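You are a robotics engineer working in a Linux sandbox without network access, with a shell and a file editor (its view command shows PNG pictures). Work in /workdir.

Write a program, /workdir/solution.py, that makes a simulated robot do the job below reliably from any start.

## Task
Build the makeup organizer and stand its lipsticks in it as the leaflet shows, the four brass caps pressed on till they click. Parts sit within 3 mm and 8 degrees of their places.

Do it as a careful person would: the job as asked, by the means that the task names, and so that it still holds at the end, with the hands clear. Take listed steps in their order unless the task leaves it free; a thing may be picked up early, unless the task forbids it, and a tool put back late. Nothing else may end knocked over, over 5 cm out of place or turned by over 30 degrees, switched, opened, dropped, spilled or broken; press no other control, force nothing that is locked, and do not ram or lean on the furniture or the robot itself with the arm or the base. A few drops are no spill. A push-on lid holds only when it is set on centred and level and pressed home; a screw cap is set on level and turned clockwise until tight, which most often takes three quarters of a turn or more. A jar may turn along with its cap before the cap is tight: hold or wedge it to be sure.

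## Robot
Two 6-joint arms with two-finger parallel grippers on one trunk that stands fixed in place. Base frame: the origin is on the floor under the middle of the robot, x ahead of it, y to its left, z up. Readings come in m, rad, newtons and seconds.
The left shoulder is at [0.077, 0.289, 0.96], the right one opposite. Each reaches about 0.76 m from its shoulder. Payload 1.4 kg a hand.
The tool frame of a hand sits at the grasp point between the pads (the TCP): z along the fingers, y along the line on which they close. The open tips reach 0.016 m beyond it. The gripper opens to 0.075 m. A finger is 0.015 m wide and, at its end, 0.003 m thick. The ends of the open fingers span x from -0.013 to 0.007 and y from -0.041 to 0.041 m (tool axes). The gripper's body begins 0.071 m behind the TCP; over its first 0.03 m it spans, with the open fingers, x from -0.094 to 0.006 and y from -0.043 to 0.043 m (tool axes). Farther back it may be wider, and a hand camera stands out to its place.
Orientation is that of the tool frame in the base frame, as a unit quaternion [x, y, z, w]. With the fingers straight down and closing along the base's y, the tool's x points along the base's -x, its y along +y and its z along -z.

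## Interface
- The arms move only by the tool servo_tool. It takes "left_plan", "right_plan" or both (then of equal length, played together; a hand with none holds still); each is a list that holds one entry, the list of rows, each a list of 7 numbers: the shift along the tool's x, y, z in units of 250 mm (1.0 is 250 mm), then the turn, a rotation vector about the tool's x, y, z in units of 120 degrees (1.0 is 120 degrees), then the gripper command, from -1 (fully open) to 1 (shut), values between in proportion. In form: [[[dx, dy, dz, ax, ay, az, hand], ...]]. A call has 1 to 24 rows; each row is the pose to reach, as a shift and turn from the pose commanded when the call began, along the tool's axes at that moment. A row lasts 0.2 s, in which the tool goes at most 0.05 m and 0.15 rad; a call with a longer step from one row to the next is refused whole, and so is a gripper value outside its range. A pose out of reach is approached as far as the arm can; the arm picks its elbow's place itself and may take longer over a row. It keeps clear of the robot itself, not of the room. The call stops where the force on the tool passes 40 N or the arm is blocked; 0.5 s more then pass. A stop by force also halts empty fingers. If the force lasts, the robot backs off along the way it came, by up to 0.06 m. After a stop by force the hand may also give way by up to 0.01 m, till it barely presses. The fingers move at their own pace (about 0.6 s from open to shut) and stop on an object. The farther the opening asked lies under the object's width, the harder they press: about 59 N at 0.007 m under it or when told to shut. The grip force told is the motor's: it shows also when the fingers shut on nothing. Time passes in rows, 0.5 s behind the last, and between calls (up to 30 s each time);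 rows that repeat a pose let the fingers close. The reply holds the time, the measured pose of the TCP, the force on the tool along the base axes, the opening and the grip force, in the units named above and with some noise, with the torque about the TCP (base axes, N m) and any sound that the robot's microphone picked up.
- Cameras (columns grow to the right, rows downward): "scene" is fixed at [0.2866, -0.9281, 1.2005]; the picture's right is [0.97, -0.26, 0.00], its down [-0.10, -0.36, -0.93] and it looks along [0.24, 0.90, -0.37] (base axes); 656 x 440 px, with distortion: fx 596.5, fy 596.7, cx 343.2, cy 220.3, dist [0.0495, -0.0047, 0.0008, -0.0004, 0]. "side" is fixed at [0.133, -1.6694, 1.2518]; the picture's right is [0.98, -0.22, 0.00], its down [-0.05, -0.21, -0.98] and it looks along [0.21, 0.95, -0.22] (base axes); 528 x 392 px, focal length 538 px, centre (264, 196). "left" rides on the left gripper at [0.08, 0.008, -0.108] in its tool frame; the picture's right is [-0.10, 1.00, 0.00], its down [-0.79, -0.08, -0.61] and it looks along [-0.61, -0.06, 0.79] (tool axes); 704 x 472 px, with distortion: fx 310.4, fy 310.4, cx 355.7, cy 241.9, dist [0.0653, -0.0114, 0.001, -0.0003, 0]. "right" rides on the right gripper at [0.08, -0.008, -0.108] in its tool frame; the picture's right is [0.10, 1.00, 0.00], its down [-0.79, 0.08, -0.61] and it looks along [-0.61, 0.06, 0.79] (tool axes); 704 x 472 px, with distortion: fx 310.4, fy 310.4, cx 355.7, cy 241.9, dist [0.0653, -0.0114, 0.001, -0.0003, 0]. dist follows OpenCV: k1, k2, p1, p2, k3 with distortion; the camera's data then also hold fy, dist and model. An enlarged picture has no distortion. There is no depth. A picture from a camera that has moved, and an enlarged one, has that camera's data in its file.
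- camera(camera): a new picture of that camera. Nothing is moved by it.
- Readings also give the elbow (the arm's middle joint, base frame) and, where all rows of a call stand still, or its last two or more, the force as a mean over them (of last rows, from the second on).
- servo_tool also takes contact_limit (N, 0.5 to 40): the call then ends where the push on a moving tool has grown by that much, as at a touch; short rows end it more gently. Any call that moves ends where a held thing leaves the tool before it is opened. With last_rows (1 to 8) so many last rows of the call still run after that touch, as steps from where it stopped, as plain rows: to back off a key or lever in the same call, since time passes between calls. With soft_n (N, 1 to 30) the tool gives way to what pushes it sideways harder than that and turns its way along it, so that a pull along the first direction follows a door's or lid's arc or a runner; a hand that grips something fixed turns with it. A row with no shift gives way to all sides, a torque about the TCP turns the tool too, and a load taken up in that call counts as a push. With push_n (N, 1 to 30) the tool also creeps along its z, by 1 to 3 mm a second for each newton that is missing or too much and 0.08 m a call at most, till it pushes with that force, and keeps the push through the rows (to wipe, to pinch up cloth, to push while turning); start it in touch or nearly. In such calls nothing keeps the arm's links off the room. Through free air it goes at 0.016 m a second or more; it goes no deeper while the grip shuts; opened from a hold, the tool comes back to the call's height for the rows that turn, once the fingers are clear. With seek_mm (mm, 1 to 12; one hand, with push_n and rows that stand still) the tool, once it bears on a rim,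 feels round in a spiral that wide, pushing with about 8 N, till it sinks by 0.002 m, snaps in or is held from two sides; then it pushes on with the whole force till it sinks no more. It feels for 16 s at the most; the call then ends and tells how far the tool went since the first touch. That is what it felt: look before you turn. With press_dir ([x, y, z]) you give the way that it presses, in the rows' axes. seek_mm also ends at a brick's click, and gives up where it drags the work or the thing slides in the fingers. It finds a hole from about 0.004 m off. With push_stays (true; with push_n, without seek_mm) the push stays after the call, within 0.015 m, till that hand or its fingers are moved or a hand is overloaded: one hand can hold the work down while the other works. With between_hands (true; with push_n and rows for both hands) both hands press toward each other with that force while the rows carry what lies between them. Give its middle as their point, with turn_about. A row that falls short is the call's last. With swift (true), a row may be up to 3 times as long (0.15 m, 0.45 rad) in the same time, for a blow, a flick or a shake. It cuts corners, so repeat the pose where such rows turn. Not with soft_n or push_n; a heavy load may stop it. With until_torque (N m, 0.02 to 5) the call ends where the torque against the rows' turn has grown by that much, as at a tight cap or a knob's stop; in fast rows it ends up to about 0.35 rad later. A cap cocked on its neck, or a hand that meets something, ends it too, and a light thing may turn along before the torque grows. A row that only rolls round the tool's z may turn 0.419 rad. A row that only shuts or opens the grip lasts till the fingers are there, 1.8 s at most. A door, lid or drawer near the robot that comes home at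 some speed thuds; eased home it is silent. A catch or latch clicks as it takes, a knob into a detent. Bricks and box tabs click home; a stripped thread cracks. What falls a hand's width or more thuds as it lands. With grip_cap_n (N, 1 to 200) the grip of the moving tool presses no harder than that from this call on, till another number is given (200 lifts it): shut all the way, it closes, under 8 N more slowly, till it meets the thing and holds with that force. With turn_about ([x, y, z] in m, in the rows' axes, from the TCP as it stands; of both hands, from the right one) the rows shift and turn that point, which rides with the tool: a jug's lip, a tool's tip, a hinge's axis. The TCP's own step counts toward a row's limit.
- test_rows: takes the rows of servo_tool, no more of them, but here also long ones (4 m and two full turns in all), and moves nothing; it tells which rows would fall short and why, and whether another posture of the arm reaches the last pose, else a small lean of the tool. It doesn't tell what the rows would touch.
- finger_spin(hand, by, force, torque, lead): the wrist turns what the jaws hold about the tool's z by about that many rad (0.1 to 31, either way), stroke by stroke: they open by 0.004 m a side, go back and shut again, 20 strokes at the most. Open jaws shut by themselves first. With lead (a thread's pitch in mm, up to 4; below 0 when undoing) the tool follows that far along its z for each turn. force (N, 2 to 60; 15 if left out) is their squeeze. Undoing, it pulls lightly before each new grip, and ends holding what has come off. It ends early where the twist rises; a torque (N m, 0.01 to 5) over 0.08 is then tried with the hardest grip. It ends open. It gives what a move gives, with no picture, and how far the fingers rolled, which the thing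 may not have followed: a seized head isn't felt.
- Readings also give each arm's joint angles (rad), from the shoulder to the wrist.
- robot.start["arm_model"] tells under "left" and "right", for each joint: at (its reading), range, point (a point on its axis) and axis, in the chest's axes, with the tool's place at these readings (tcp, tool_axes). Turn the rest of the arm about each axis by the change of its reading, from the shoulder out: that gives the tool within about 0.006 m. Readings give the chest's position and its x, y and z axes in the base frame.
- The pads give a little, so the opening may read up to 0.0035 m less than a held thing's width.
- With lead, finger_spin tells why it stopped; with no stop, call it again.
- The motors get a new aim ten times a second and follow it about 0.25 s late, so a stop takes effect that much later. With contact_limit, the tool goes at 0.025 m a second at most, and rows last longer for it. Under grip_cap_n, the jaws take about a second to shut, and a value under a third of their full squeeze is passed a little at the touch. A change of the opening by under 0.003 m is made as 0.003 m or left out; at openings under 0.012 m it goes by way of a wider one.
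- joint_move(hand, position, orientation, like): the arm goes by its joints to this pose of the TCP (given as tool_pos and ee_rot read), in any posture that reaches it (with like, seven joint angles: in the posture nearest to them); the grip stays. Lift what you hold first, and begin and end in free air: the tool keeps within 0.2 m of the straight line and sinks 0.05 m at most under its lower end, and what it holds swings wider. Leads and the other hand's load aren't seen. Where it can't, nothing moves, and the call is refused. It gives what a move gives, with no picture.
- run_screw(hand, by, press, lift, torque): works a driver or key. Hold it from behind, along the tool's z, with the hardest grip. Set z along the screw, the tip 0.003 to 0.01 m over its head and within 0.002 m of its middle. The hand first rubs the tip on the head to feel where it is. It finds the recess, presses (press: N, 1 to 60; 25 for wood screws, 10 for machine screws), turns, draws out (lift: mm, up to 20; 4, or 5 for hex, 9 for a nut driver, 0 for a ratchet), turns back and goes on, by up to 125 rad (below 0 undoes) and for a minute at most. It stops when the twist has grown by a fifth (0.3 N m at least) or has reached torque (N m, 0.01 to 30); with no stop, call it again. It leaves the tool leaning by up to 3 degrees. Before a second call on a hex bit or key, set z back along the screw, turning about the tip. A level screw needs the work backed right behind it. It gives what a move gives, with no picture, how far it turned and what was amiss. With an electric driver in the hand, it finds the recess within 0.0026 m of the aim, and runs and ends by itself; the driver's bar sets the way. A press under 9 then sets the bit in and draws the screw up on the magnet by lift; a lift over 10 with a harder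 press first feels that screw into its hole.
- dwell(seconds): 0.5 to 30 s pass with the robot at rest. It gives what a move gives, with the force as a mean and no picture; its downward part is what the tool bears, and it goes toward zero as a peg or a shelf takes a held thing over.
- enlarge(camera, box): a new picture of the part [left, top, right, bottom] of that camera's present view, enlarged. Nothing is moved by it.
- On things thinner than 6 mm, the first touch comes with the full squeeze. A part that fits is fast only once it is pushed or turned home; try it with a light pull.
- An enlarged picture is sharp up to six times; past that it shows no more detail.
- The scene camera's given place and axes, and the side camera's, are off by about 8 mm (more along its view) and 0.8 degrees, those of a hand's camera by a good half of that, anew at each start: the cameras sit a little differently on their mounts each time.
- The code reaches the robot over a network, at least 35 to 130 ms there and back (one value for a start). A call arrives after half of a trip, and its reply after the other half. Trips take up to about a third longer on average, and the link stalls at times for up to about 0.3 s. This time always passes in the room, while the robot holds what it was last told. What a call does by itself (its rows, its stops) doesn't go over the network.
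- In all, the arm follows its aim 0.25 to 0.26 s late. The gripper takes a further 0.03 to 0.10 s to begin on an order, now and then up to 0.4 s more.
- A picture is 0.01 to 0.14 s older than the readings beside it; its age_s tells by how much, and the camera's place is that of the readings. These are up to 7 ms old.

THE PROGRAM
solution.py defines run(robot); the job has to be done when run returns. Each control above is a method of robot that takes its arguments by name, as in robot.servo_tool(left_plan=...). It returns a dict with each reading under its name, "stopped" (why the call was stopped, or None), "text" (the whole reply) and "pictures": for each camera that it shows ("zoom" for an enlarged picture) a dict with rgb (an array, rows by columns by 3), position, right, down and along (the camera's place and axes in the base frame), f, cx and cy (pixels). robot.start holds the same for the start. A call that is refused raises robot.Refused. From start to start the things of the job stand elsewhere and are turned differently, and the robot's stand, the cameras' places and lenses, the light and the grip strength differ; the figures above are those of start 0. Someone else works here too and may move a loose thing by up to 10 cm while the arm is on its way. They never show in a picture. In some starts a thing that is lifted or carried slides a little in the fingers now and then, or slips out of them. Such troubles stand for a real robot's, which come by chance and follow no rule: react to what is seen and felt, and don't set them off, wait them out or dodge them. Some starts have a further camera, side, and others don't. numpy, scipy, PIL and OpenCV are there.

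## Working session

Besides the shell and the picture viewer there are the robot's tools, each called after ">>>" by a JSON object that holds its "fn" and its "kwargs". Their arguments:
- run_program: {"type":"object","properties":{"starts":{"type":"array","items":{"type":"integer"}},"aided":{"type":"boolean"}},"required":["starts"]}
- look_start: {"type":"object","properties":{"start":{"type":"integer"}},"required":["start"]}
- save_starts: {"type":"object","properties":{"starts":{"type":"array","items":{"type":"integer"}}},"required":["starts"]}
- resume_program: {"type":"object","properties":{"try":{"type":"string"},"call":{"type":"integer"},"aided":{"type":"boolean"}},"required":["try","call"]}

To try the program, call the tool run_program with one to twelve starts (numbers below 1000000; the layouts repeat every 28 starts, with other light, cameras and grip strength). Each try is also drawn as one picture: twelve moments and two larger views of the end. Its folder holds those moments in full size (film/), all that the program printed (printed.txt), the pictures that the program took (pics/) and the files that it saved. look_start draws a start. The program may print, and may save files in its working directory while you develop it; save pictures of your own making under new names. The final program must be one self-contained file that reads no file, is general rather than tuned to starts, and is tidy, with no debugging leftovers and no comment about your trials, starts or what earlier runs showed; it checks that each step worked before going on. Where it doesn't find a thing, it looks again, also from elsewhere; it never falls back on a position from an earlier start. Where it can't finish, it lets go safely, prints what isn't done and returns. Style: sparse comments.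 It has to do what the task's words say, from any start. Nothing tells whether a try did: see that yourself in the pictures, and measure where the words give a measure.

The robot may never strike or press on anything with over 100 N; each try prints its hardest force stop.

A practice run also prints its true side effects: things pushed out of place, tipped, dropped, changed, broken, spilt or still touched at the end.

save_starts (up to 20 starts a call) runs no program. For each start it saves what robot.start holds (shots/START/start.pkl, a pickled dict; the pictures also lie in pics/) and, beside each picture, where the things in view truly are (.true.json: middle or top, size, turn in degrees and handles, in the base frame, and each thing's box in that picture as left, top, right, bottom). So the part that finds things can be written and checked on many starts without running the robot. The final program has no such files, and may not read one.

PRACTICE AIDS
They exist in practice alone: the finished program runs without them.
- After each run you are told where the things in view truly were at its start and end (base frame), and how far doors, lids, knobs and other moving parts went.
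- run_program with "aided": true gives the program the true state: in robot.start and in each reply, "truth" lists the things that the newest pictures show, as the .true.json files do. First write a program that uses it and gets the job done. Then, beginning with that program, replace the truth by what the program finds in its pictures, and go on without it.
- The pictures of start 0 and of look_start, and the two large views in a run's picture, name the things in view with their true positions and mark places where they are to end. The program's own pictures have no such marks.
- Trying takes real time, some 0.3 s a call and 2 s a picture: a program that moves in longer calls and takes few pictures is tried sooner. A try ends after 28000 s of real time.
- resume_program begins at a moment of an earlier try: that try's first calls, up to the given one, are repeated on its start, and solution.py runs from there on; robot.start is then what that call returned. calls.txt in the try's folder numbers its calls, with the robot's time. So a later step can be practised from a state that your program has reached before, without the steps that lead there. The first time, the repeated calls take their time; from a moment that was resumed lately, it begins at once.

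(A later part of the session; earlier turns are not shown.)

```bash
cd /workdir; cat dev/src/e_scene.py
```

```text
# ---------------------------------------------------------------- the table and what is on it

ON_TABLE = np.array([1, 1, 0, 0, 0, 1])
IN_SLOT = (.4, 1, .2, .3, 1, .4)
LEANING = turn(EX * -30 * DEG)
HALF_TURNS = {BASE: spin(np.pi), DECK: spin(np.pi), DRAWER: mm(0, 15.2, 0) @ spin(np.pi)}
KNOB = np.array([[0, -58, 23], [4, -58, 23], [-4, -58, 23], [0, -58, 27]]) * MM
CELL = 5 * MM
GRID = np.stack(np.meshgrid(np.arange(.1, 1.05, CELL), np.arange(-1, 1, CELL), TABLE), -1)[:, :, 0]


def cells(P):
    return np.rint((P[..., :2] - GRID[0, 0, :2]) / CELL).clip(0, np.array(GRID.shape[1::-1]) - 1).astype(np.int32)


class Scene:
    def __init__(self, robot):
        self.robot, self.belief, self.arms, self.bodies = robot, Belief(), [], []
        self.arms = [Arm(self, name) for name in ('left', 'right')]
        self.fixed = [Camera(self.belief, None, picture_pose(picture), [10, 10, 18, .9, .9, .9], name, picture)
                      for name, picture in robot.start['pictures'].items() if name in ('scene', 'side')]
        self.base, self.deck = self.add('base', BASE), self.add('deck', DECK)
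        self.drawers = [self.add('drawer', DRAWER) for _ in range(2)]
        self.leaflet = self.add('leaflet', LEAFLET)
        self.racks = [self.add('wall rack', WALL_RACK), self.add('mirror rack', MIRROR_RACK)]
        self.walls = [self.add('wall', WALL, self.racks[0], x) for x in (0, 45, 90)]
        self.shorts = [self.add('short divider', SHORT, self.racks[0], x) for x in (130, 170)]
        self.long, self.mirror = self.add('long divider', LONG, self.racks[1], 0), self.add('mirror', MIRROR, self.racks[1], 40)
        self.cup = self.add('cup', CUP)
        self.lipsticks = [self.add(shape.colour + ' lipstick', shape) for shape in LIPSTICKS]
        self.caps = [self.add('cap', CAP) for _ in range(4)]
        self.bare, self.glimpses, self.seen, self.sounds = np.zeros(GRID.shape[:2], np.uint8), [], [], ''

    def add(self, name, shape, rack=None, x=0):
        body = Body(self.belief, name, shape)
        if rack:
            across = spin(-90 * DEG * (shape.high[0] > shape.high[1]))
            body.put(rack, mm(x, 0, 5) @ across, IN_SLOT, inv(across) @ mm(0, 0, 5))
            body.play = (1, 3, .3, .5, 5, 1), inv(across)
        self.bodies.append(body)
        return body

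    def family(self, body):
        return [body] + [b for child in self.bodies if child.parent is body for b in self.family(child)]

    def call(self, name, **arguments):
        reply = getattr(self.robot, name)(**arguments)
        self.sounds += str(reply.get('heard', ''))
        if 'left_tool_pos' in reply:
            for arm in self.arms:
                arm.read(reply)
        return reply

    def shoot(self, camera, points=None):
        """A picture; enlarged about the points, if any."""
        if points is None:
            picture = self.call('camera', camera=camera.name)['pictures'][camera.name]
        else:
            plain = camera.plain
            u, size = plain.project(apply(inv(camera.pose()), points)), np.array([plain.w, plain.h])
            half = size / 2 * np.clip(((np.ptp(u, axis=0) + 30) / size).max(), .3 if camera.parent else .18, 1)
            middle = ((u.max(0) + u.min(0)) / 2).clip(half, size - half)
            box = np.r_[middle - half, middle + half].round().astype(int).tolist()
            picture = self.call('enlarge', camera=camera.name, box=box)['pictures']['zoom']
        for arm in self.arms:
            if arm.camera is camera:
                arm.note(arm.ideal_ik(picture_pose(picture) @ inv(arm.mount))[0])
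        view = View(picture, camera)
        if len(camera.samples) < 4 and points is None:
            grid = np.stack(np.meshgrid(np.linspace(.36, .74, 30), np.linspace(-.5, .6, 60), TABLE), -1).reshape(-1, 3)
            grid = grid[~hidden(camera.pose()[:3, 3], grid, *self.blockers())]
            rgb = view.at(view.image * view.valid[..., None], view.project(apply(inv(camera.pose()), grid)))
            camera.samples.append(rgb[rgb.min(1) > 10])
            rgb = np.vstack(camera.samples)
            if len(rgb) > 30:
                blue = rgb[:, 2] / rgb[:, 0]
                camera.table_colour = np.median(rgb[blue > .93 * np.percentile(blue, 75)], axis=0)
        return view

    def blockers(self):
        others = [(b, b.shape, b.pose(), .7 * MM) for b in self.bodies if b.known] + [(None, PEDESTAL, I4, 5 * MM)]
        for arm in self.arms:
            others += [(arm.fingers, shape, T, MM) for shape, T in hand(arm.tool.pose(), arm.gap)]
        return others, np.vstack([arm.balls(arm.q) for arm in self.arms])

    def open_pixels(self, view):
        """Mask of the pixels that nothing known accounts for."""
        others, balls = self.blockers()
        eye = view.camera.pose()[:3, 3]
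        arms = [(BALL, pose(b)) for b in balls if np.linalg.norm(b - eye) > .2]
        return view.valid > view.cover([(shape, T) for _, shape, T, _ in others] + arms, 4)

    def guesses(self, view, body, free, rest):
        """Poses on the table at which the body and what it carries would fill a patch of their colours."""
        family, back = self.family(body), inv(view.camera.pose())
        places = [rest @ inv(body.pose()) @ b.pose() for b in family]
        inner = [apply(T, b.shape.inner[:12 + 48 // len(family)]) for b, T in zip(family, places)]
        hull = np.vstack([apply(T, b.shape.bulk) for b, T in zip(family, places)])
        hull = hull[ConvexHull(hull).vertices]
        hull, centre, size = hull[thin(len(hull), 24)], np.vstack(inner).mean(0), np.linalg.norm(np.vstack(inner).std(0))
        likes = [view.like(b.shape.colour) * free for b in family]
        fills = [(like - .8 * view.like('table') - .3) * free for like in likes]
        around = np.max(likes, axis=0) / min(len(family), 2) + (1 - view.like('table')) * free * (.8 if body.shape is CAP else .1)
        turns = rest is not I4 or len(body.shape.boxes) > 0
        count, Z = 6000 // len(family) if turns else 600, np.zeros((0, 3))
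        for like, points in zip(likes, inner):
            u = np.argwhere(cv2.blur(like, (3, 3)) > .6)[:, ::-1]
            if len(u):
                yaw = RANDOM.uniform(-np.pi, np.pi, count) * turns
                point = points[RANDOM.integers(len(points), size=count)]
                P = view.ground(u[RANDOM.integers(len(u), size=count)], TABLE + point[:, 2:])
                Z = np.r_[Z, np.c_[(P - np.einsum('nij,nj->ni', spin(yaw)[:, :3, :3], point - centre))[:, :2], yaw]]
        rose = spin(np.arange(16) * 22.5 * DEG)[:, :2, 0]

        def placed(Z):
            return pose(np.c_[Z[:, :2], np.full(len(Z), TABLE)]) @ spin(Z[:, 2]) @ pose(-centre * [1, 1, 0])

        def best(Z, margin, most):
            Z = Z[(Z[:, 0] > .2) & (Z[:, 0] < .9) & (abs(Z[:, 1]) < .85)]
            T, kept = back @ placed(Z), []
            rim = view.project(apply(T, hull))
            rim = np.take_along_axis(rim, (rim @ rose.T).argmax(1)[..., None], 1)
            rim = np.concatenate([rim + margin * rose, (rim + np.roll(rim, 1, 1)) / 2 + margin * unit(rose + np.roll(rose, 1, 0))], 1)
            values = np.hstack([view.at(fill, view.project(apply(T, points))) for fill, points in zip(fills, inner)])
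            score = values.mean(1) / np.maximum((values != 0).mean(1), .6) / .7 - view.at(around, rim).mean(1)
            while len(kept) < most and score.max(initial=0) > .05:
                z = Z[score.argmax()]
                kept.append([*z, score.max()])
                score[(np.linalg.norm(Z[:, :2] - z[:2], axis=1) < size) & (abs(wrap(Z[:, 2] - z[2])) < 40 * DEG)] = -9
            return np.reshape(kept, (-1, 4))

        Z = best(Z, 5, 10)
        for share in (.2, .1, .04):
            noise = RANDOM.normal(size=(120, 1, 3)) * share * [size, size, turns] * (np.arange(120) > 0)[:, None, None]
            Z = best((Z[:, :3] + noise).reshape(-1, 3), 3, 8)
        return [(z[3], T @ rest) for z, T in zip(Z, placed(Z)) if z[3] > max(.3, .7 * Z[0, 3])]

    def find(self, view, body, rests=(I4,)):
        """Looks for a body anywhere on the table."""
        family = self.family(body)
        before, saved, results = (body.parent, body.known), self.belief.save(), []
        for b in family:
            b.known = False
        free = self.open_pixels(view)
        guesses = [(*guess, rest) for rest in rests for guess in self.guesses(view, body, free, rest)]
        for b in family:
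            b.known = True
        for score, T, rest in sorted(guesses, key=lambda g: -g[0])[:4]:
            self.belief.restore(saved)
            body.put(None, T, [100, 100, .2, .1, .1, 60 * bool(len(body.shape.boxes))], inv(rest))
            fit = Fit(view, family, self.blockers)
            found = fit.run(.58, 8) and fit.evidence > min(body.shape.radius * (700 if len(body.shape.boxes) else 400) + 2, 45)
            log('   guess', body.name, round(score, 2), T[:2, 3], round(heading(T) / DEG), found, round(fit.quality, 2), fit.count, round(fit.evidence))
            if found:
                results.append((fit.evidence * score, self.belief.save()))
        self.belief.restore(max(results, key=lambda r: r[0])[1] if results else saved)
        if results:
            body.sense, body.credit = 0, 1
            self.check_sense(view, body)
        else:
            body.parent = before[0]
            for b in family:
                b.known = before[1]
        return bool(results)

    def check_sense(self, view, body):
        """Weighs a body's pose against the one turned half round, which looks much the same."""
        if body.shape not in HALF_TURNS or body.sense > 60:
            return
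        saved, evidence = self.belief.save(), []
        for T in (I4, HALF_TURNS[body.shape]):
            body.shift(T)
            body.blur(ON_TABLE)
            fit = Fit(view, [body], self.blockers)
            fit.run()
            knob = view.project(apply(inv(view.camera.pose()) @ body.pose(), KNOB))
            shows = body.shape is DRAWER and ~body.shape.hides(apply(inv(body.pose()), view.camera.pose()[:3, 3]), KNOB - EY * 4 * MM)
            evidence.append(fit.evidence + 10 * (view.at((view.like('gold') - .4 * view.like('pink') - .4 * view.like('table')) * view.valid, knob) * shows).sum())
            self.belief.restore(saved)
        body.sense += evidence[0] - evidence[1]
        log('   sense', body.name, np.round(evidence), round(body.sense))
        if body.sense < 0:
            body.shift(HALF_TURNS[body.shape])
            body.blur(ON_TABLE)
            body.sense *= -1

    def refit(self, view, body, quality):
        """Fits a body that may have moved; True if it then matches clearly better."""
        saved, results = self.belief.save(), []
        for _ in range(3):
            body.blur(*body.play)
            fit = Fit(view, [b for b in self.family(body) if b.known], self.blockers)
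            if fit.run(max(.42, quality + .08)):
                results.append((fit.evidence, self.belief.save()))
            self.belief.restore(saved)
            if fit.quality > .62:
                break
        if results:
            self.belief.restore(max(results, key=lambda r: r[0])[1])
        return bool(results)

    def gone(self, view, body):
        """Whether the table shows where the body should be."""
        X = apply(body.pose(), body.shape.inner[:60])
        others, balls = self.blockers()
        X = X[~hidden(view.camera.pose()[:3, 3], X, [o for o in others if o[0] not in self.family(body)], balls)]
        return view.at(view.like('table') * view.valid, view.project(apply(inv(view.camera.pose()), X))).sum() > 14

    def look(self, camera, points=None):
        """Takes a picture and fits what is known to it. Gives the view and the bodies that were confirmed."""
        view = self.shoot(camera, points)
        self.seen = self.digest(view)
        return view, self.seen

    def digest(self, view):
        camera = view.camera
        for arm in self.arms:
            if arm.camera is camera and arm.aligned < 2 and arm.gap > .074:
                arm.aligned += bool(Fit(view, [arm.fingers], lambda: ([], np.zeros((0, 3)))).run(.6))
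                log('  fingers', arm.aligned, twist(inv(arm.mount) @ camera.local) / np.repeat([MM, DEG], 3))
        C = np.array([apply(inv(camera.pose()) @ b.pose(), b.shape.centre) for b in self.bodies])
        shown = [b for b, c, u in zip(self.bodies, C, view.project(C)) if b.known and c[2] > 0 and b is not self.leaflet
                 and (abs(u - [view.w / 2, view.h / 2]) < np.array([view.w, view.h]) / 2 + b.shape.radius / c[2] * view.f).all()]
        saved, fit = self.belief.save(), Fit(view, shown, self.blockers)
        if not shown or not fit.run(0):
            return []
        log('  look', camera.name, ' '.join('%s %.2f/%d' % (b.name[:8], q, n) for b, q, n in zip(shown, fit.qualities, fit.amounts) if n))
        quality, amount = dict(zip(shown, fit.qualities)), dict(zip(shown, fit.amounts))
        for body in shown:
            family = [b for b in self.family(body) if b in shown]
            quality[body] = max(quality[body], sum(quality[b] * amount[b] for b in family) / (sum(amount[b] for b in family) + 1e-9))
        seen = [b for b in shown if quality[b] > .5 and amount[b] > 6]
        missed = [b for b in shown if quality[b] <= .5 and amount[b] > 10]
        if missed:
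            self.belief.restore(saved)
            if seen and not Fit(view, seen, self.blockers).run():
                seen = []
        for body in missed if camera.parent else ():
            if body.known and body.play and amount[body] > 16 and self.refit(view, body, quality[body]):
                seen.append(body)
                log('   refit', body.name)
            elif self.gone(view, body):
                body.credit -= body.parent is None
                log('   missed', body.name, body.credit)
                if body.credit <= 0 and body.parent is None:
                    for b in self.family(body):
                        b.known = False
            elif quality[body] > .36 and amount[body] > 40 and Fit(view, [body], self.blockers).run(.36):
                seen.append(body)
                log('   faint', body.name)
        for body in seen:
            body.credit = min(body.credit + 1, 2)
            self.check_sense(view, body)
        return seen

    def scan(self, camera):
        """Looks, and searches the picture for whatever is missing."""
        view = self.look(camera)[0]
        for body in self.bodies:
            if not body.known and body.parent is None and body is not self.leaflet:
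                self.find(view, body)
        if not self.leaflet.known:
            self.glimpses.append((view, inv(camera.pose()), self.open_pixels(view) * (view.like('paper') - view.like('table') - .15)))
        if camera.parent:
            self.bare |= view.at(view.like('table') * view.valid, view.project(apply(inv(camera.pose()), GRID))) > .6
        return view

    def find_leaflet(self):
        """The pose at which the leaflet covers its print, and no more, in all pictures so far."""
        x, z = (a.ravel() for a in np.meshgrid(np.linspace(-.22, .22, 12), np.linspace(-.02, .3, 9)))
        points, inside = apply(LEANING, np.c_[x, 0 * x, z]), (abs(x) < .2) & (z > 0)
        points[:, 2] = points[:, 2].clip(0)
        Z = RANDOM.uniform([.55, -.35, -130 * DEG], [.92, .5, -50 * DEG], (3000, 3))
        for size in (.03, .015, .006, 0):
            T = pose(np.c_[Z[:, :2], np.full(len(Z), TABLE + .005)]) @ spin(Z[:, 2])
            score = sum(view.at(chart, view.project(apply(back @ T, points))) @ (2. * inside - 1)
                        for view, back, chart in self.glimpses)
            best = np.argsort(-score)[:12]
            Z = np.vstack([Z[best], (Z[best] + RANDOM.normal(size=(50, 12, 3)) * size * [1, 1, 4]).reshape(-1, 3)])
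        log('leaflet', Z[0], score.max())
        # The outline then settles on the edges between the sheet and whatever is not white.
        Z, points = Z[:1], apply(LEANING, np.c_[x, 0 * x, z].clip([-.2, 0, 0], [.2, 0, .3])[~inside])
        outward = apply(LEANING, np.c_[np.sign(x) * (abs(x) > .2), 0 * x, -1. * (z < 0)][~inside])
        for size in (.03, .02, .01, .005, .003):
            Z = np.vstack([Z, (Z + RANDOM.normal(size=(600 // len(Z), len(Z), 3)) * size * [.5, 1, 3]).reshape(-1, 3)])
            T = pose(np.c_[Z[:, :2], np.full(len(Z), TABLE + .005)]) @ spin(Z[:, 2])
            score = sum(np.sign(d) * view.at(view.image[..., 0] * (chart != 0), view.project(apply(back @ T, points - outward * d))).sum(1)
                        for view, back, chart in self.glimpses for d in (-.012, -.005, .005, .012))
            Z = Z[np.argsort(-score)[:10]]
        self.leaflet.put(None, T[score.argmax()] @ LEANING, 0)
        self.leaflet.known, self.glimpses = True, []
        log('leaflet', Z[0], score.max())

    def table_mask(self):
        count, labels, sizes, _ = cv2.connectedComponentsWithStats(cv2.morphologyEx(self.bare, cv2.MORPH_OPEN, np.ones((5, 5))))
        mask = np.zeros_like(self.bare)
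        if count > 1:
            inside = np.argwhere(labels == 1 + sizes[1:, cv2.CC_STAT_AREA].argmax())[:, ::-1]
            cv2.fillConvexPoly(mask, cv2.convexHull(inside.astype(np.int32)), 1)
        return cv2.erode(mask, np.ones((7, 7))) > 0
```

```bash
cd /workdir; cat dev/src/f_plan.py
```

```text
# ---------------------------------------------------------------- grasps, routes and places to set things down

PAD = np.array([-1, 0, 8]) * MM
TILTS = (-40, -28, -15, 0, 10, 20, 28, 35, 42, 48, 54, 59, 64, 69, 75)
SKEWS = np.array([(a * side, lean) for a in range(0, 57, 8) for side in (1, -1) for lean in (0, 6, -6)][3:]) * DEG
SITES = np.reshape(np.meshgrid(np.arange(.4, .57, .02), np.arange(-.18, .25, .02), np.arange(0, 360, 10) * DEG), (3, -1)).T
RUNWAY = Shape('table', [(-100, 100, -205, -65, 0, 100)], pitch=50.)
WORKSPACE = np.vstack([RUNWAY.hull, BASE.hull * [1.2, 1.4, 1]])
ROOM = 15 * MM


def distances(moving, things, cap):
    """Least distance, up to cap, of each thing from the moving shapes at each of their poses."""
    centres, radii = np.array([apply(T, A.centre) for A, T in moving]), np.array([[A.radius] for A, _ in moving])
    D = np.full((len(things), centres.shape[1]), cap)
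    for row, (_, B, TB) in zip(D, things):
        back = inv(TB)
        for (A, TA), near in zip(moving, B.outside(apply(back, centres)) < radii + cap):
            near = np.flatnonzero(near)
            if len(near):
                T = back @ TA[near]
                for Q, X in ((B, apply(T, A.cloud)), (A, apply(inv(T), B.cloud))):
                    rough = Q.outside(X)
                    i, j = np.nonzero(rough < cap)
                    np.minimum.at(row, near[i], np.maximum(Q.distance(X[i, j]), rough[i, j]) - 3 * MM * (A is PALM))
    return D


class Grips:
    """Tool poses on a part: a row for each way to hold it, a column for each turn under which the part looks the same.

    A pinch gives x, y, the height of the fingertips, the bearing of the tool's tilt, the width and a cost.
    """

    def __init__(self, shape, turns, squeeze, weight, pinches):
        x, y, z, yaw, width, cost, tilt = np.transpose([(*pinch, tilt) for pinch in pinches for tilt in TILTS])
        z = z + 8 * (abs(np.cos(tilt * DEG)) + abs(np.sin(tilt * DEG)))
        T, width = tool_pose(np.c_[x, y, z] * MM, yaw, tilt) @ pose(-PAD), width * MM
        free = distances(hand(T, width + 8 * MM), [(None, shape, I4)], 3 * MM)[0] > 1.5 * MM
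        self.T, self.width = spin(np.arange(turns) * 2 * np.pi / turns) @ T[free, None], width[free]
        self.cost = (cost + ((tilt - 12) / 42) ** 2)[free]
        self.opening, self.release = np.minimum(self.width + 17 * MM, OPEN), np.maximum(self.width + 8 * MM, 12.5 * MM)
        self.squeeze, self.weight, self.rise = squeeze, weight, (shape.high[2] - z[free] * MM).clip(0, .02) + .03


def both_ways(x, y, z, yaw, width, cost):
    return [(x, y, z, yaw + half, width, cost) for half in (0, 180)]


GRIPS = {
    BASE: Grips(BASE, 1, 200, 0, [p for x in (0, -40, 40, -75, 75) for p in both_ways(x, 60.25, 19, 0, 6.5, abs(x) / 60)]),
    WALL: Grips(WALL, 2, 40, .35, [(0, y, 36, 90, 8, abs(y) / 80) for y in (0, -20, 20, -36)]),
    DECK: Grips(DECK, 1, 200, 2.3, [p for pinch in (
        (.55, -14, 12, 90, 6.9, 0), (-24, 15.45, 12, 0, 4.1, .2), (-24, -43.45, 12, 0, 4.1, .8), (-60, 15.45, 12, 0, 4.1, 2),
        (-84.55, -14, 12, 90, 6.9, 2.5), (0, 46, 10.5, 0, 16.2, 1), (55, 46, 10.5, 0, 16.2, 2.5), (-55, 46, 10.5, 0, 16.2, 2.5),
        (-70, 15.45, 14, 0, 4.1, 3))
        for p in both_ways(*pinch)]),
    CAP: Grips(CAP, 24, 40, .1, [(0, 0, 3, 0, 14, 0)]),
    DRAWER: Grips(DRAWER, 1, 40, .7, [p for s in (1, -1) for p in both_ways(43.6 * s, -26, 28, 90, 2.8, .2)
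                                      + both_ways(24 * s, -45.1, 28, 0, 2.8, .2) + both_ways(43.6 * s, 8, 28, 90, 2.8, .3)]
                  + both_ways(0, 60.3, 28, 0, 2.8, .3)),
    LONG: Grips(LONG, 2, 30, .1, [(x, 0, 23, 0, 3, abs(x) / 80) for x in (0, -28, 28)]),
    SHORT: Grips(SHORT, 2, 30, .05, [(0, y, 24, 90, 3, 0) for y in (-15, 15)]),
    CUP: Grips(CUP, 24, 18, .6, [(0, 0, 53, 0, 50, 0), (-4, 0, 59, 0, 50, 3)]),
    MIRROR: Grips(MIRROR, 1, 40, 1.2, [p for x in (0, -25, 25, -48, 48) for p in both_ways(x, 0, 90, 0, 5, abs(x) / 60)]),
}
GRIPS.update({shape: Grips(shape, 24, 25, .25, [(0, 0, 58, 0, 20, 0), (-5, 0, 60, 0, 20, 4)]) for shape in LIPSTICKS})
KNOB_PUSH = Grips(DRAWER, 1, 30, 0, [(0, -78, 12, 90 + a, 0, abs(np.sin(a * DEG))) for a in range(0, 360, 30)])
KNOB_PUSH.T[:, 0, 1, 3] += distances(hand(KNOB_PUSH.T[:, 0], 0 * KNOB_PUSH.width), [(None, DRAWER, I4)], .02)[0]
KNOB_PUSH.release = KNOB_PUSH.width


class Seat:
    """Where a part is to end. It goes in against the z of the axes: it may catch from the mouth on, and is let go short of
    the end. The way lists its offsets (mm) as it comes."""

    def __init__(self, parent, T, mouth=0, short=0, clear=0, axes=I4, way=None):
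        self.parent, self.T, self.mouth, self.short, self.axes = parent, T, mouth * MM, short * MM, axes
        way = pose(np.array(way or [(0, 0, max(mouth, clear) + 16), (0, 0, short)]) * MM)
        self.way = np.concatenate([between(a, b, [0, .5]) for a, b in zip(way, way[1:])] + [way[-1:]])

    def pose(self):
        return (self.parent.pose() if self.parent else I4) @ self.T

    def poses(self):
        return pose(self.way[:, :3, 3] @ self.pose()[:3, :3].T) @ self.pose()


class Move:
    """A planned move. T is the tool in the part's frame as the fingers begin to close, G once they hold it."""

    def __init__(self, arm, body, row, T, G, opening, seat=None, in_way=()):
        self.arm, self.body, self.row, self.T, self.G, self.opening = arm, body, row, T, G, opening
        self.seat, self.in_way, self.grips, self.G_put = seat, in_way, GRIPS[body.shape], G
        self.origin, self.returns = Seat(body.parent, body.local.copy(), 10 * bool(body.parent), clear=24), 0

    def holding(self):
        width = self.grips.width[self.row]
        return max(width - 4.5 * MM, .6 * MM) < self.arm.gap < width + 3 * MM

    def ground(self):
        """The patches of the table over which the hand and the part come low."""
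        way = self.seat.poses()
        patches = [np.vstack([apply(T, shape.hull) for shape, T in hand(tool, OPEN)])
                   for tool in (self.body.pose() @ self.T, *way[[0, -1]] @ self.G_put)]
        patches = [P[P[:, 2] < TABLE + .11] for P in patches + [apply(way, self.body.shape.hull).reshape(-1, 3)]]
        return [P for P in patches if len(P)]


class Planner(Scene):
    def __init__(self, robot):
        super().__init__(robot)
        base, deck = self.base, self.deck
        self.steps = [self.walls, [deck], self.caps, self.drawers, [self.long], self.shorts, [self.cup, self.mirror], self.lipsticks]
        self.seats = dict(zip(sum(self.steps, []), [
            *(Seat(base, mm(x, 0, 8), 6, clear=24) for x in GROOVES),
            Seat(base, mm(0, 0, 64), 16),
            *(Seat(base, mm(x, y, 72), 8) for x, y in RODS),
            *(Seat(base, mm(x, -5.4, 15.2), 122, 56, axes=turn(EX * 90 * DEG), way=[(0, -140, 14), (0, -128, 0), (0, -56, 0)])
              for x in (50, -50)),
            Seat(deck, mm(-42, -14, 8), 22),
            *(Seat(deck, mm(-42 + x, -14, 8), 34) for x in (14.4, -14.4)),
            Seat(deck, mm(58, -12, 8), 9.6), Seat(deck, mm(0, 46, 8), 16),
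            *(Seat(deck, mm(-42 + x, -28.4, 8), 34) for x in (-28.9, 0, 28.9))]))
        self.reserved, self.future, self.jobs, self.workloads = [], [], [], np.full(len(SITES) + 1, np.nan)
        self.rack_heading, self.failed = 0, []

    def obstacles(self, arm=None, skip=()):
        things = [(b, b.shape, b.pose()) for b in self.bodies if b.known and b not in skip]
        for other in self.arms if arm else ():
            if other is not arm:
                things += [(other, shape, T) for shape, T in other.solids(other.q, other.gap)]
        return things + self.future + [(None, PEDESTAL, I4), ('table', TABLETOP, I4)]

    def movable(self, body):
        """Whether a thing in the way can be set aside."""
        return body in self.caps + self.lipsticks + self.drawers + [self.cup] and body.parent is None

    def effort(self, arm, T, exact=False):
        """Joint angles for the tool poses, and a cost that grows toward the arm's limits."""
        q, room = arm.solve(T, 2 * exact)
        return q, np.where(room > 0, .1 / (abs(room) + .04), np.inf)

    def holds(self, body):
        """Tool poses on the body before and after closing, openings and costs, by grasp and variant.

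        The plates in the mirror's rack face the robot, where a wrist can't line up with them. The fingers close askew
        on these, which turns the rack and leans the plate in its slot.
        """
        grips = GRIPS[body.shape]
        if body.parent is not self.racks[1]:
            return grips.T, grips.T, np.outer(grips.opening, np.ones(grips.T.shape[1])), grips.cost[:, None] / 2
        G, (angle, lean) = np.repeat(grips.T, len(SKEWS), 1), np.tile(SKEWS, (grips.T.shape[1], 1)).T
        upright, pinch = inv(body.pose()) @ level(body.pose()), pose(apply(G, PAD) * EX)
        T = upright @ pinch @ spin(angle) @ inv(pinch) @ turn(np.outer(lean, EX)) @ G
        opening = grips.opening[:, None] + .03 * abs(np.tan(angle)) + 2 * abs(apply(T, PAD)[..., 1])
        turned = abs(wrap(heading(self.racks[1].pose()) + angle - self.rack_heading))
        cost = grips.cost[:, None] / 2 + abs(angle) + 2 * abs(lean) + (turned / DEG - 24).clip(0) / 5
        return T, G, np.minimum(opening, OPEN), np.where(opening < OPEN + 6 * MM, cost, np.inf)

    def conflicts(self, D, things, near):
        """Cost of each column of distances, and the things that are in the way."""
        hit = D < np.array([[1.2 * MM if t[0] in near else 12 * MM if t[0] in (self.leaflet, None) else 5 * MM] for t in things])
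        price = np.array([[2.5 if self.movable(t[0]) else np.inf] for t in things])
        return np.where(hit, price, .5 * (1 - D / ROOM) ** 3).sum(0), [[t[0] for t, h in zip(things, c) if h] for c in hit.T]

    def unseen(self, point, eyes, body):
        """From which of the eyes something other than the body hides the point."""
        return hidden(point, eyes, [(b, b.shape, b.pose(), 0) for b in self.bodies if b.known and b is not body], np.zeros((0, 3)))

    def assess(self, arm, body, seat=None, grips=None):
        """For each grasp, the cost of taking the body where it is, or of bringing it to the seat, and what is in the way."""
        grips = grips or GRIPS[body.shape]
        if seat:
            way, T, gaps, cost = seat.poses(), grips.T, np.outer(grips.release, np.ones(grips.T.shape[1])), grips.cost[:, None] / 2
        else:
            way, (T, G, gaps, cost) = lifted(body.pose(), [.03, .015, 0]), self.holds(body)
        cost = cost + np.array([[self.failed.count((arm, body, row))] for row in range(len(T))])
        T = way[:, None, None] @ T
        q, effort = self.effort(arm, np.concatenate([T, [lifted(T[-1], grips.rise[:, None])]]), True)
        cost = cost + effort.max(0)
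        things = self.obstacles(None, self.family(body))
        near = self.family(self.base) + self.family(body.parent or body) * (not seat) + ['table']
        order, found, in_way = np.argsort(cost.ravel())[:np.isfinite(cost).sum()], np.full_like(cost, np.inf), {}
        for first in range(0, min(len(order), 2400), 300):
            i, j = np.unravel_index(order[first:first + 300], cost.shape)
            D = distances(arm.solids(q[:, i, j].reshape(-1, 6), np.tile(gaps[i, j], len(q))), things, ROOM)
            D = D.reshape(len(things), len(q), -1).min(1)
            if seat:
                mouth = apply(seat.pose() @ seat.axes, EZ * (seat.mouth + 3 * MM))
                cost[i, j] += 2.5 * self.unseen(mouth, (T[-1, i, j] @ arm.mount)[:, :3, 3] + mouth - way[-1, :3, 3], body)
                part = distances([(body.shape, way)], things, ROOM).min(1, keepdims=True)
                D = np.minimum(D, np.where([[t[0] in near] for t in things], ROOM, part))
            elif body.parent is self.racks[1]:
                swing, rack = level(T[-1, i, j] @ inv(G[i, j])) @ inv(level(way[-1])), self.family(body.parent)
                swept = distances([(b.shape, swing @ b.pose()) for b in rack if b.known], things, ROOM) + 3 * MM
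                closed = distances(hand(inv(swing) @ T[-1, i, j], grips.width[i]), things, ROOM)
                D = np.minimum(D, np.where([[t[0] in rack] for t in things], closed, np.where([[t[0] == 'table'] for t in things], ROOM, swept)))
            extra, hits = self.conflicts(D, things, near)
            found[i, j] = cost[i, j] + extra
            in_way.update(zip(zip(i, j), hits))
            if np.isfinite(found).sum() > 25:
                break
        return found, in_way

    def free_ground(self, body, patches=(), lanes=()):
        """Distance of each cell of the table from its edge and the patches, and from that and the movable things too."""
        taken = np.array([~self.table_mask()] * 2, np.uint8)
        outlines = [(self.movable(b), apply(b.pose(), b.shape.hull)) for b in self.bodies if b.known and b not in self.family(body)]
        for soft, P in outlines + [(False, P) for P in patches] + [(True, P) for P in lanes]:
            for layer in taken[int(soft):]:
                cv2.fillConvexPoly(layer, cv2.convexHull(cells(P)), 1)
        return [(cv2.distanceTransform(1 - layer, cv2.DIST_L2, 5) - 1) * CELL for layer in taken]

    def elbow_room(self, maps, shape, T):
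        """The least value of each map under the shape at each pose."""
        ground = np.linspace(shape.low, shape.high, int(shape.radius / .012) + 2)
        u = cells(apply(T, np.array([(x, y, shape.centre[2]) for x in ground[:, 0] for y in ground[:, 1]])))
        return [chart[u[..., 1], u[..., 0]].min(-1) for chart in maps]

    def parks(self, body):
        """Poses at which the body could be set down, and their costs."""
        grips = GRIPS[body.shape]
        yaws = np.arange(0, 360, 30) * DEG if grips.T.shape[1] < 3 else [0]
        x, y, yaw = np.reshape(np.meshgrid(np.arange(.3, .69, .025), np.arange(-.65, .7, .025), yaws), (3, -1))
        T = pose(np.c_[x, y, np.full(len(x), TABLE)]) @ spin(yaw)
        patches = self.reserved + [apply(self.base.pose(), WORKSPACE)]
        patches += [apply(b.pose(), b.shape.hull * [1.3, 20, 1]) for b in [self.mirror] if b.parent is self.racks[1]]
        lanes = []
        for b in self.bodies:
            if b.known and b is not body and b in self.seats and b.parent is None:
                p = b.pose()[:3, 3]
                out = (p - self.arms[int(p[1] < 0)].shoulder) * [1, 1, 0]
                lanes.append(np.array([p, p - unit(out) * np.clip(np.linalg.norm(out) - .42, 0, .2)]))
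        hard, soft = self.elbow_room(self.free_ground(body, patches, lanes), body.shape, T)
        cost = np.where(hard > .012, 2.5 * (soft < .012) + (1 - np.minimum(soft / .07, 1)) ** 2 * 1.5, np.inf)
        cost += np.linalg.norm(T[:, :3, 3] - body.pose()[:3, 3], axis=1) + RANDOM.uniform(0, .1, len(T))
        order = np.argsort(cost)[:np.isfinite(cost).sum()]
        order = order[np.sort(np.unique(np.c_[x // .05, y // .05, yaw][order], axis=0, return_index=True)[1])][:900]
        return T[order], cost[order]

    def plan(self, body, aside=False):
        """The next move of the body toward its seat, by way of the table if need be; or one that sets it aside."""
        grips, seat = GRIPS[body.shape], self.seats[body]
        take = [self.assess(arm, body) for arm in self.arms]
        put = [self.assess(arm, body, seat) for arm in self.arms]
        first, last = (np.array([cost.min(1) for cost, _ in table]) for table in (take, put))
        best = np.inf if aside else (first + last).min()
        if best > 4.5 and body.shape not in PLATES:
            places, price = self.parks(body)
            lowest = np.min([apply(T, shape.hull)[..., 2].min(-1) for shape, T in hand(grips.T[:, 0], grips.opening)], 0)
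            C = np.array([self.effort(arm, places[:, None, None] @ grips.T)[1].min(2) for arm in self.arms]).swapaxes(0, 1)
            C, exact, onward = C + np.where(lowest > 1.2 * MM, grips.cost / 2, np.inf), {}, np.minimum(last, 4) if aside else last
            for _ in range(12 * bool(len(places))):
                ahead, left = onward, np.full(len(places), np.inf)
                for _ in range(3):
                    left = np.minimum(left, (C + ahead).min((1, 2)) + price + 2)
                    ahead = (C + left[:, None, None]).min(0)
                totals = (C + first).min((1, 2)) + left
                k = totals.argmin()
                if totals[k] >= best or k in exact:
                    break
                park = Seat(None, places[k], clear=14)
                exact[k] = park, [self.assess(arm, body, park) for arm in self.arms]
                refined = np.array([cost.min(1) for cost, _ in exact[k][1]])
                alike = (abs(places - places[k]).max((1, 2)) < .03) & [m not in exact for m in range(len(places))]
                C[alike], C[k] = np.maximum(C[alike], np.minimum(refined, C[alike] + 1)), refined
            for k in exact:
                if (C[k] + first).min() + left[k] < best:
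                    (seat, put), best, last = exact[k], (C[k] + first).min() + left[k], C[k]
        if not np.isfinite(best):
            raise Trouble(f'no way to move the {body.name}')
        a, row = np.unravel_index((first + last).argmin(), first.shape)
        i, j = take[a][0][row].argmin(), put[a][0][row].argmin()
        move = Move(self.arms[a], body, row, *(x[row, i] for x in self.holds(body)[:3]), seat, take[a][1][row, i] + put[a][1][row, j])
        move.G_put = grips.T[row, j]
        log('plan', body.name, self.arms[a].name, 'row', row, 'tilt %.0f' % (np.arccos(-grips.T[row, 0, 2, 2]) / DEG), 'skew %.0f %.0f' % tuple(twist(move.T @ inv(move.G))[[5, 3]] / DEG), 'cost %.1f %.1f %.1f' % (first[a, row], last[a, row], best), 'seat' if seat.parent else 'park %s %.0f' % (seat.T[:2, 3], heading(seat.T) / DEG), [b.name for b in move.in_way])
        return move

    def in_base(self, body):
        seat = self.seats[body]
        return seat.T if seat.parent is self.base else self.seats[self.deck].T @ seat.T

    def list_jobs(self):
        """For each seat, the tool's ways to it in the base's frame, and for each arm what it costs to get the part so."""
        built = [(None, BASE, I4)]
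        for step in self.steps:
            jobs = [(b, GRIPS[b.shape], self.in_base(b) @ self.seats[b].way[[0, -1]]) for b in step]
            jobs += [(b, KNOB_PUSH, self.in_base(b) @ pose([[0, -.07, 0], [0, 0, 0]])) for b in step if b.shape is DRAWER]
            for body, grips, way in jobs:
                T = way[:, None, None] @ grips.T[:, ::1 + grips.T.shape[1] // 12]
                gaps = np.broadcast_to(grips.release[:, None], T.shape[:3]).ravel()
                free = distances(hand(T.reshape(-1, 4, 4), gaps), built, 3 * MM).min(0).reshape(T.shape[:3]).min(0) > 1.5 * MM
                costs = np.zeros((2, len(free)))
                if body.known and grips is not KNOB_PUSH:
                    holds = [(b.pose(), *self.holds(b)) for b in step if b.shape is body.shape and b.known]
                    costs = [np.min([(self.effort(arm, P @ G)[1] + cost).min(1) for P, G, _, _, cost in holds], 0) for arm in self.arms]
                    costs = np.minimum(costs, np.inf if body.shape in PLATES else 2.5)
                for arm, cost in zip(self.arms, costs + grips.cost / 2):
                    i, j = np.nonzero(free & np.isfinite(cost)[:, None])
                    pick = thin(len(i), 60)
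                    yield arm, T[:, i[pick], j[pick]], cost[i[pick]]
            built += [(None, b.shape, self.in_base(b)) for b in step if b.shape is not CAP]

    def workload(self, B):
        """For each pose of the base, the cost of bringing the parts to their seats."""
        self.jobs = self.jobs or list(self.list_jobs())
        costs = np.array([(self.effort(arm, B[:, None, None] @ T)[1].max(1) * 2 + cost).min(1, initial=25) for arm, T, cost in self.jobs])
        return np.minimum(costs[::2], costs[1::2]).sum(0) + 50 * (.455 - B[:, 0, 3]).clip(0)

    def plan_site(self, bother):
        """A better place for the base and the move that drags it there by a wall, if there is one."""
        base, now = self.base, level(self.base.pose())
        shift = np.r_[[[0, 0, 0]], SITES - [*now[:2, 3], heading(now)]]
        shift[:, 2] = wrap(shift[:, 2])
        sites = np.flatnonzero(abs(shift[:, 2]) < 100 * DEG)
        shift = shift[sites] * np.linspace(0, 1, 7)[:, None, None]
        paths = pose(shift * [1, 1, 0]) @ now @ spin(shift[..., 2])
        room = self.elbow_room(self.free_ground(base)[:1], BASE, paths)[0]
        free = (room.min(0) >= min(room[0, 0], 3 * MM)) & (room[-1] > 4 * MM) | (sites == 0)
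        paths, shift, sites = paths[:, free], shift[-1, free], sites[free]
        cost = (1 - np.minimum(room[-1, free] / .05, 1)) ** 2 * 2 + (sites > 0) * bother + abs(shift) @ [4, 4, 1]
        swept = {}
        for body in self.bodies:
            if body.known and body not in self.family(base) + [self.deck]:
                P = apply(body.pose(), body.shape.hull if self.movable(body) else body.shape.cloud)
                in_runway = RUNWAY.outside(apply(inv(paths[-1]), P)).min(1) < (.04 if body is self.leaflet else 6 * MM)
                swept[body] = self.movable(body) & (BASE.outside(apply(inv(paths), P[thin(len(P), 40)])).min((0, 2)) < 8 * MM)
                cost += (in_runway | swept[body]) * (1.2 if self.movable(body) else 25)
        self.workloads[0] = np.nan
        new = np.isnan(self.workloads[sites]) & ((cost < 25) | (sites == 0))
        self.workloads[sites[new]] = self.workload(paths[-1, new])
        cost += np.nan_to_num(self.workloads[sites], nan=np.inf)
        best, choice, order = cost[0], None, np.argsort(cost)[:150]
        for part in [b for b in self.family(base) if b.shape in (BASE, WALL) and b.known]:
            T, G, opening, _ = self.holds(part)
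            for arm in self.arms:
                first, in_way = self.assess(arm, part)
                tools = (paths[2::2, order] @ inv(now) @ part.pose())[:, :, None, None] @ T
                totals = cost[order, None, None] + (self.effort(arm, tools)[1].max(0) + first) / 2
                for flat in np.argsort(totals.ravel())[:30]:
                    k, i, j = np.unravel_index(flat, totals.shape)
                    if totals[k, i, j] >= best:
                        break
                    path, things = paths[:, order[k]], self.obstacles(None, self.family(base))
                    q, effort = self.effort(arm, path @ inv(now) @ part.pose() @ T[i, j], True)
                    D = distances(arm.solids(q, opening[i, j]), things, ROOM).min(1, keepdims=True)
                    extra, hit = self.conflicts(D, things, ['table'])
                    if totals[k, i, j] + extra[0] / 2 < best and np.isfinite(effort).all():
                        best = totals[k, i, j] + extra[0] / 2
                        choice = Move(arm, part, i, T[i, j], G[i, j], opening[i, j], Seat(None, path[-1] @ inv(now) @ part.pose()),
                                      [b for b in swept if swept[b][order[k]]] + in_way[i, j] + hit[0]), path
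        log('site: stay %.1f best %.1f ideal %.1f' % (cost[0], best, cost[order[0]]), *([choice[0].arm.name, choice[0].body.name, choice[1][-1, :2, 3], round(heading(choice[1][-1]) / DEG), [b.name for b in choice[0].in_way]] if choice else []))
        return choice

    def shut_in(self, site):
        """The loose things that can be taken now, but no longer once the organizer stands at the site."""
        def takeable(body):
            return min(self.assess(arm, body)[0].min() for arm in self.arms) < 9

        found, saved = [], self.belief.save()
        for body in [b for b in self.bodies if b.known and self.movable(b) and b.pose()[0, 3] > site[0, 3] - .1]:
            self.base.put(None, site, 0)
            parts = [self.deck] + [self.cup, self.mirror] * (body.shape in LIPSTICKS)
            self.future = [(self.base, b.shape, site @ self.in_base(b)) for b in parts]
            later = takeable(body)
            self.future = []
            self.belief.restore(saved)
            if not later and takeable(body):
                found.append(body)
        return found

    def viewpoints(self, body):
        """Arms and tool poses that show the body's place from different sides."""
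        point, things = apply(body.pose(), body.shape.centre), self.obstacles()
        T = tool_pose(point, *np.reshape(np.meshgrid(np.arange(0, 360, 20), (8, 22, 36, 50, 62)), (2, -1)))
        T = np.concatenate([T @ mm(0, 0, -back) for back in (125, 175)])
        eyes, costs = (T @ self.arms[0].mount)[:, :3, 3], []
        for arm in self.arms:
            q, effort = self.effort(arm, T, True)
            costs.append(np.where(distances(arm.solids(q, OPEN), things, .03).min(0) > .02, effort, np.inf))
        costs = np.array(costs) + 4 * self.unseen(point + EZ * body.shape.high[2] * .3, eyes, body)
        while np.isfinite(costs.min()):
            a, k = np.unravel_index(costs.argmin(), costs.shape)
            yield self.arms[a], T[k]
            costs[:, unit(eyes - point) @ unit(eyes[k] - point) > np.cos(25 * DEG)] = np.inf

    def route(self, arm, goal):
        """Joint angles by which the arm gets to the goal, keeping as clear as the two ends allow."""
        things, gap = self.obstacles(arm, self.family(arm.held) if arm.held else ()), max(arm.gap, arm.opening)
        ends = np.array([arm.q, goal])
        tools = arm.chain(ends)[6]

        def clearance(q):
            return distances(arm.solids(q, gap, arm.held), things, 25 * MM)

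        def raised(T, height, lean=0.):
            out = unit((T[:3, 3] - arm.shoulder) * [1, 1, 0])
            T = pose(T[:3, 3] + EZ * height) @ turn(np.cross(out, EZ) * lean) @ pose(R=T[:3, :3])
            return arm.solve(T, 1)[0].clip(LOW + [0, .05, .3, .05, .3, .05], HIGH - [0, .05, .45, .05, .3, .05])

        at_ends, top = clearance(ends), tools[:, 2, 3].max()
        options = [[]] + [[raised(T, top + h - T[2, 3]) for T in tools] for h in (.025, .05, .08, .12, .17)]
        options += [[raised(T, min(h, .05)) for T in tools[:1]] + [raised(T, top + h - T[2, 3], lean) for T in tools]
                    + [raised(T, min(h, .05)) for T in tools[1:]] for h in (.1, .16, .22, .28) for lean in (0, .35)]
        for _ in range(50):
            options.append([raised(pose(RANDOM.normal(size=3) * size) @ T, h, RANDOM.normal() * size * 6) for T, size, h in
                            zip(tools[[0, 0, 1, 1]], (.015, .06, .06, .015), (.04, .16, .16, .04))])
        best = -np.inf, None
        for via in options:
            via = np.array([arm.q, *via, goal])
            travel = np.r_[0, np.cumsum(np.linalg.norm(np.diff(via, axis=0) * [.5, .4, .4, .25, .25, .12], axis=1))]
            s = np.linspace(0, travel[-1], int(travel[-1] / .014) + 3)
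            needed = np.minimum(np.minimum(at_ends[:, :1] + .08 * s, at_ends[:, 1:] + .08 * s[::-1]) - 1.5 * MM, 20 * MM)
            q = np.column_stack([np.interp(s, travel, x) for x in via.T])
            best = max(best, ((clearance(q) - needed).min(), via[1:]), key=lambda option: option[0])
            if best[0] >= 0:
                break
        if best[0] < -6 * MM:
            raise Trouble(f'no free route for the {arm.name} arm')
        return best[1]
```

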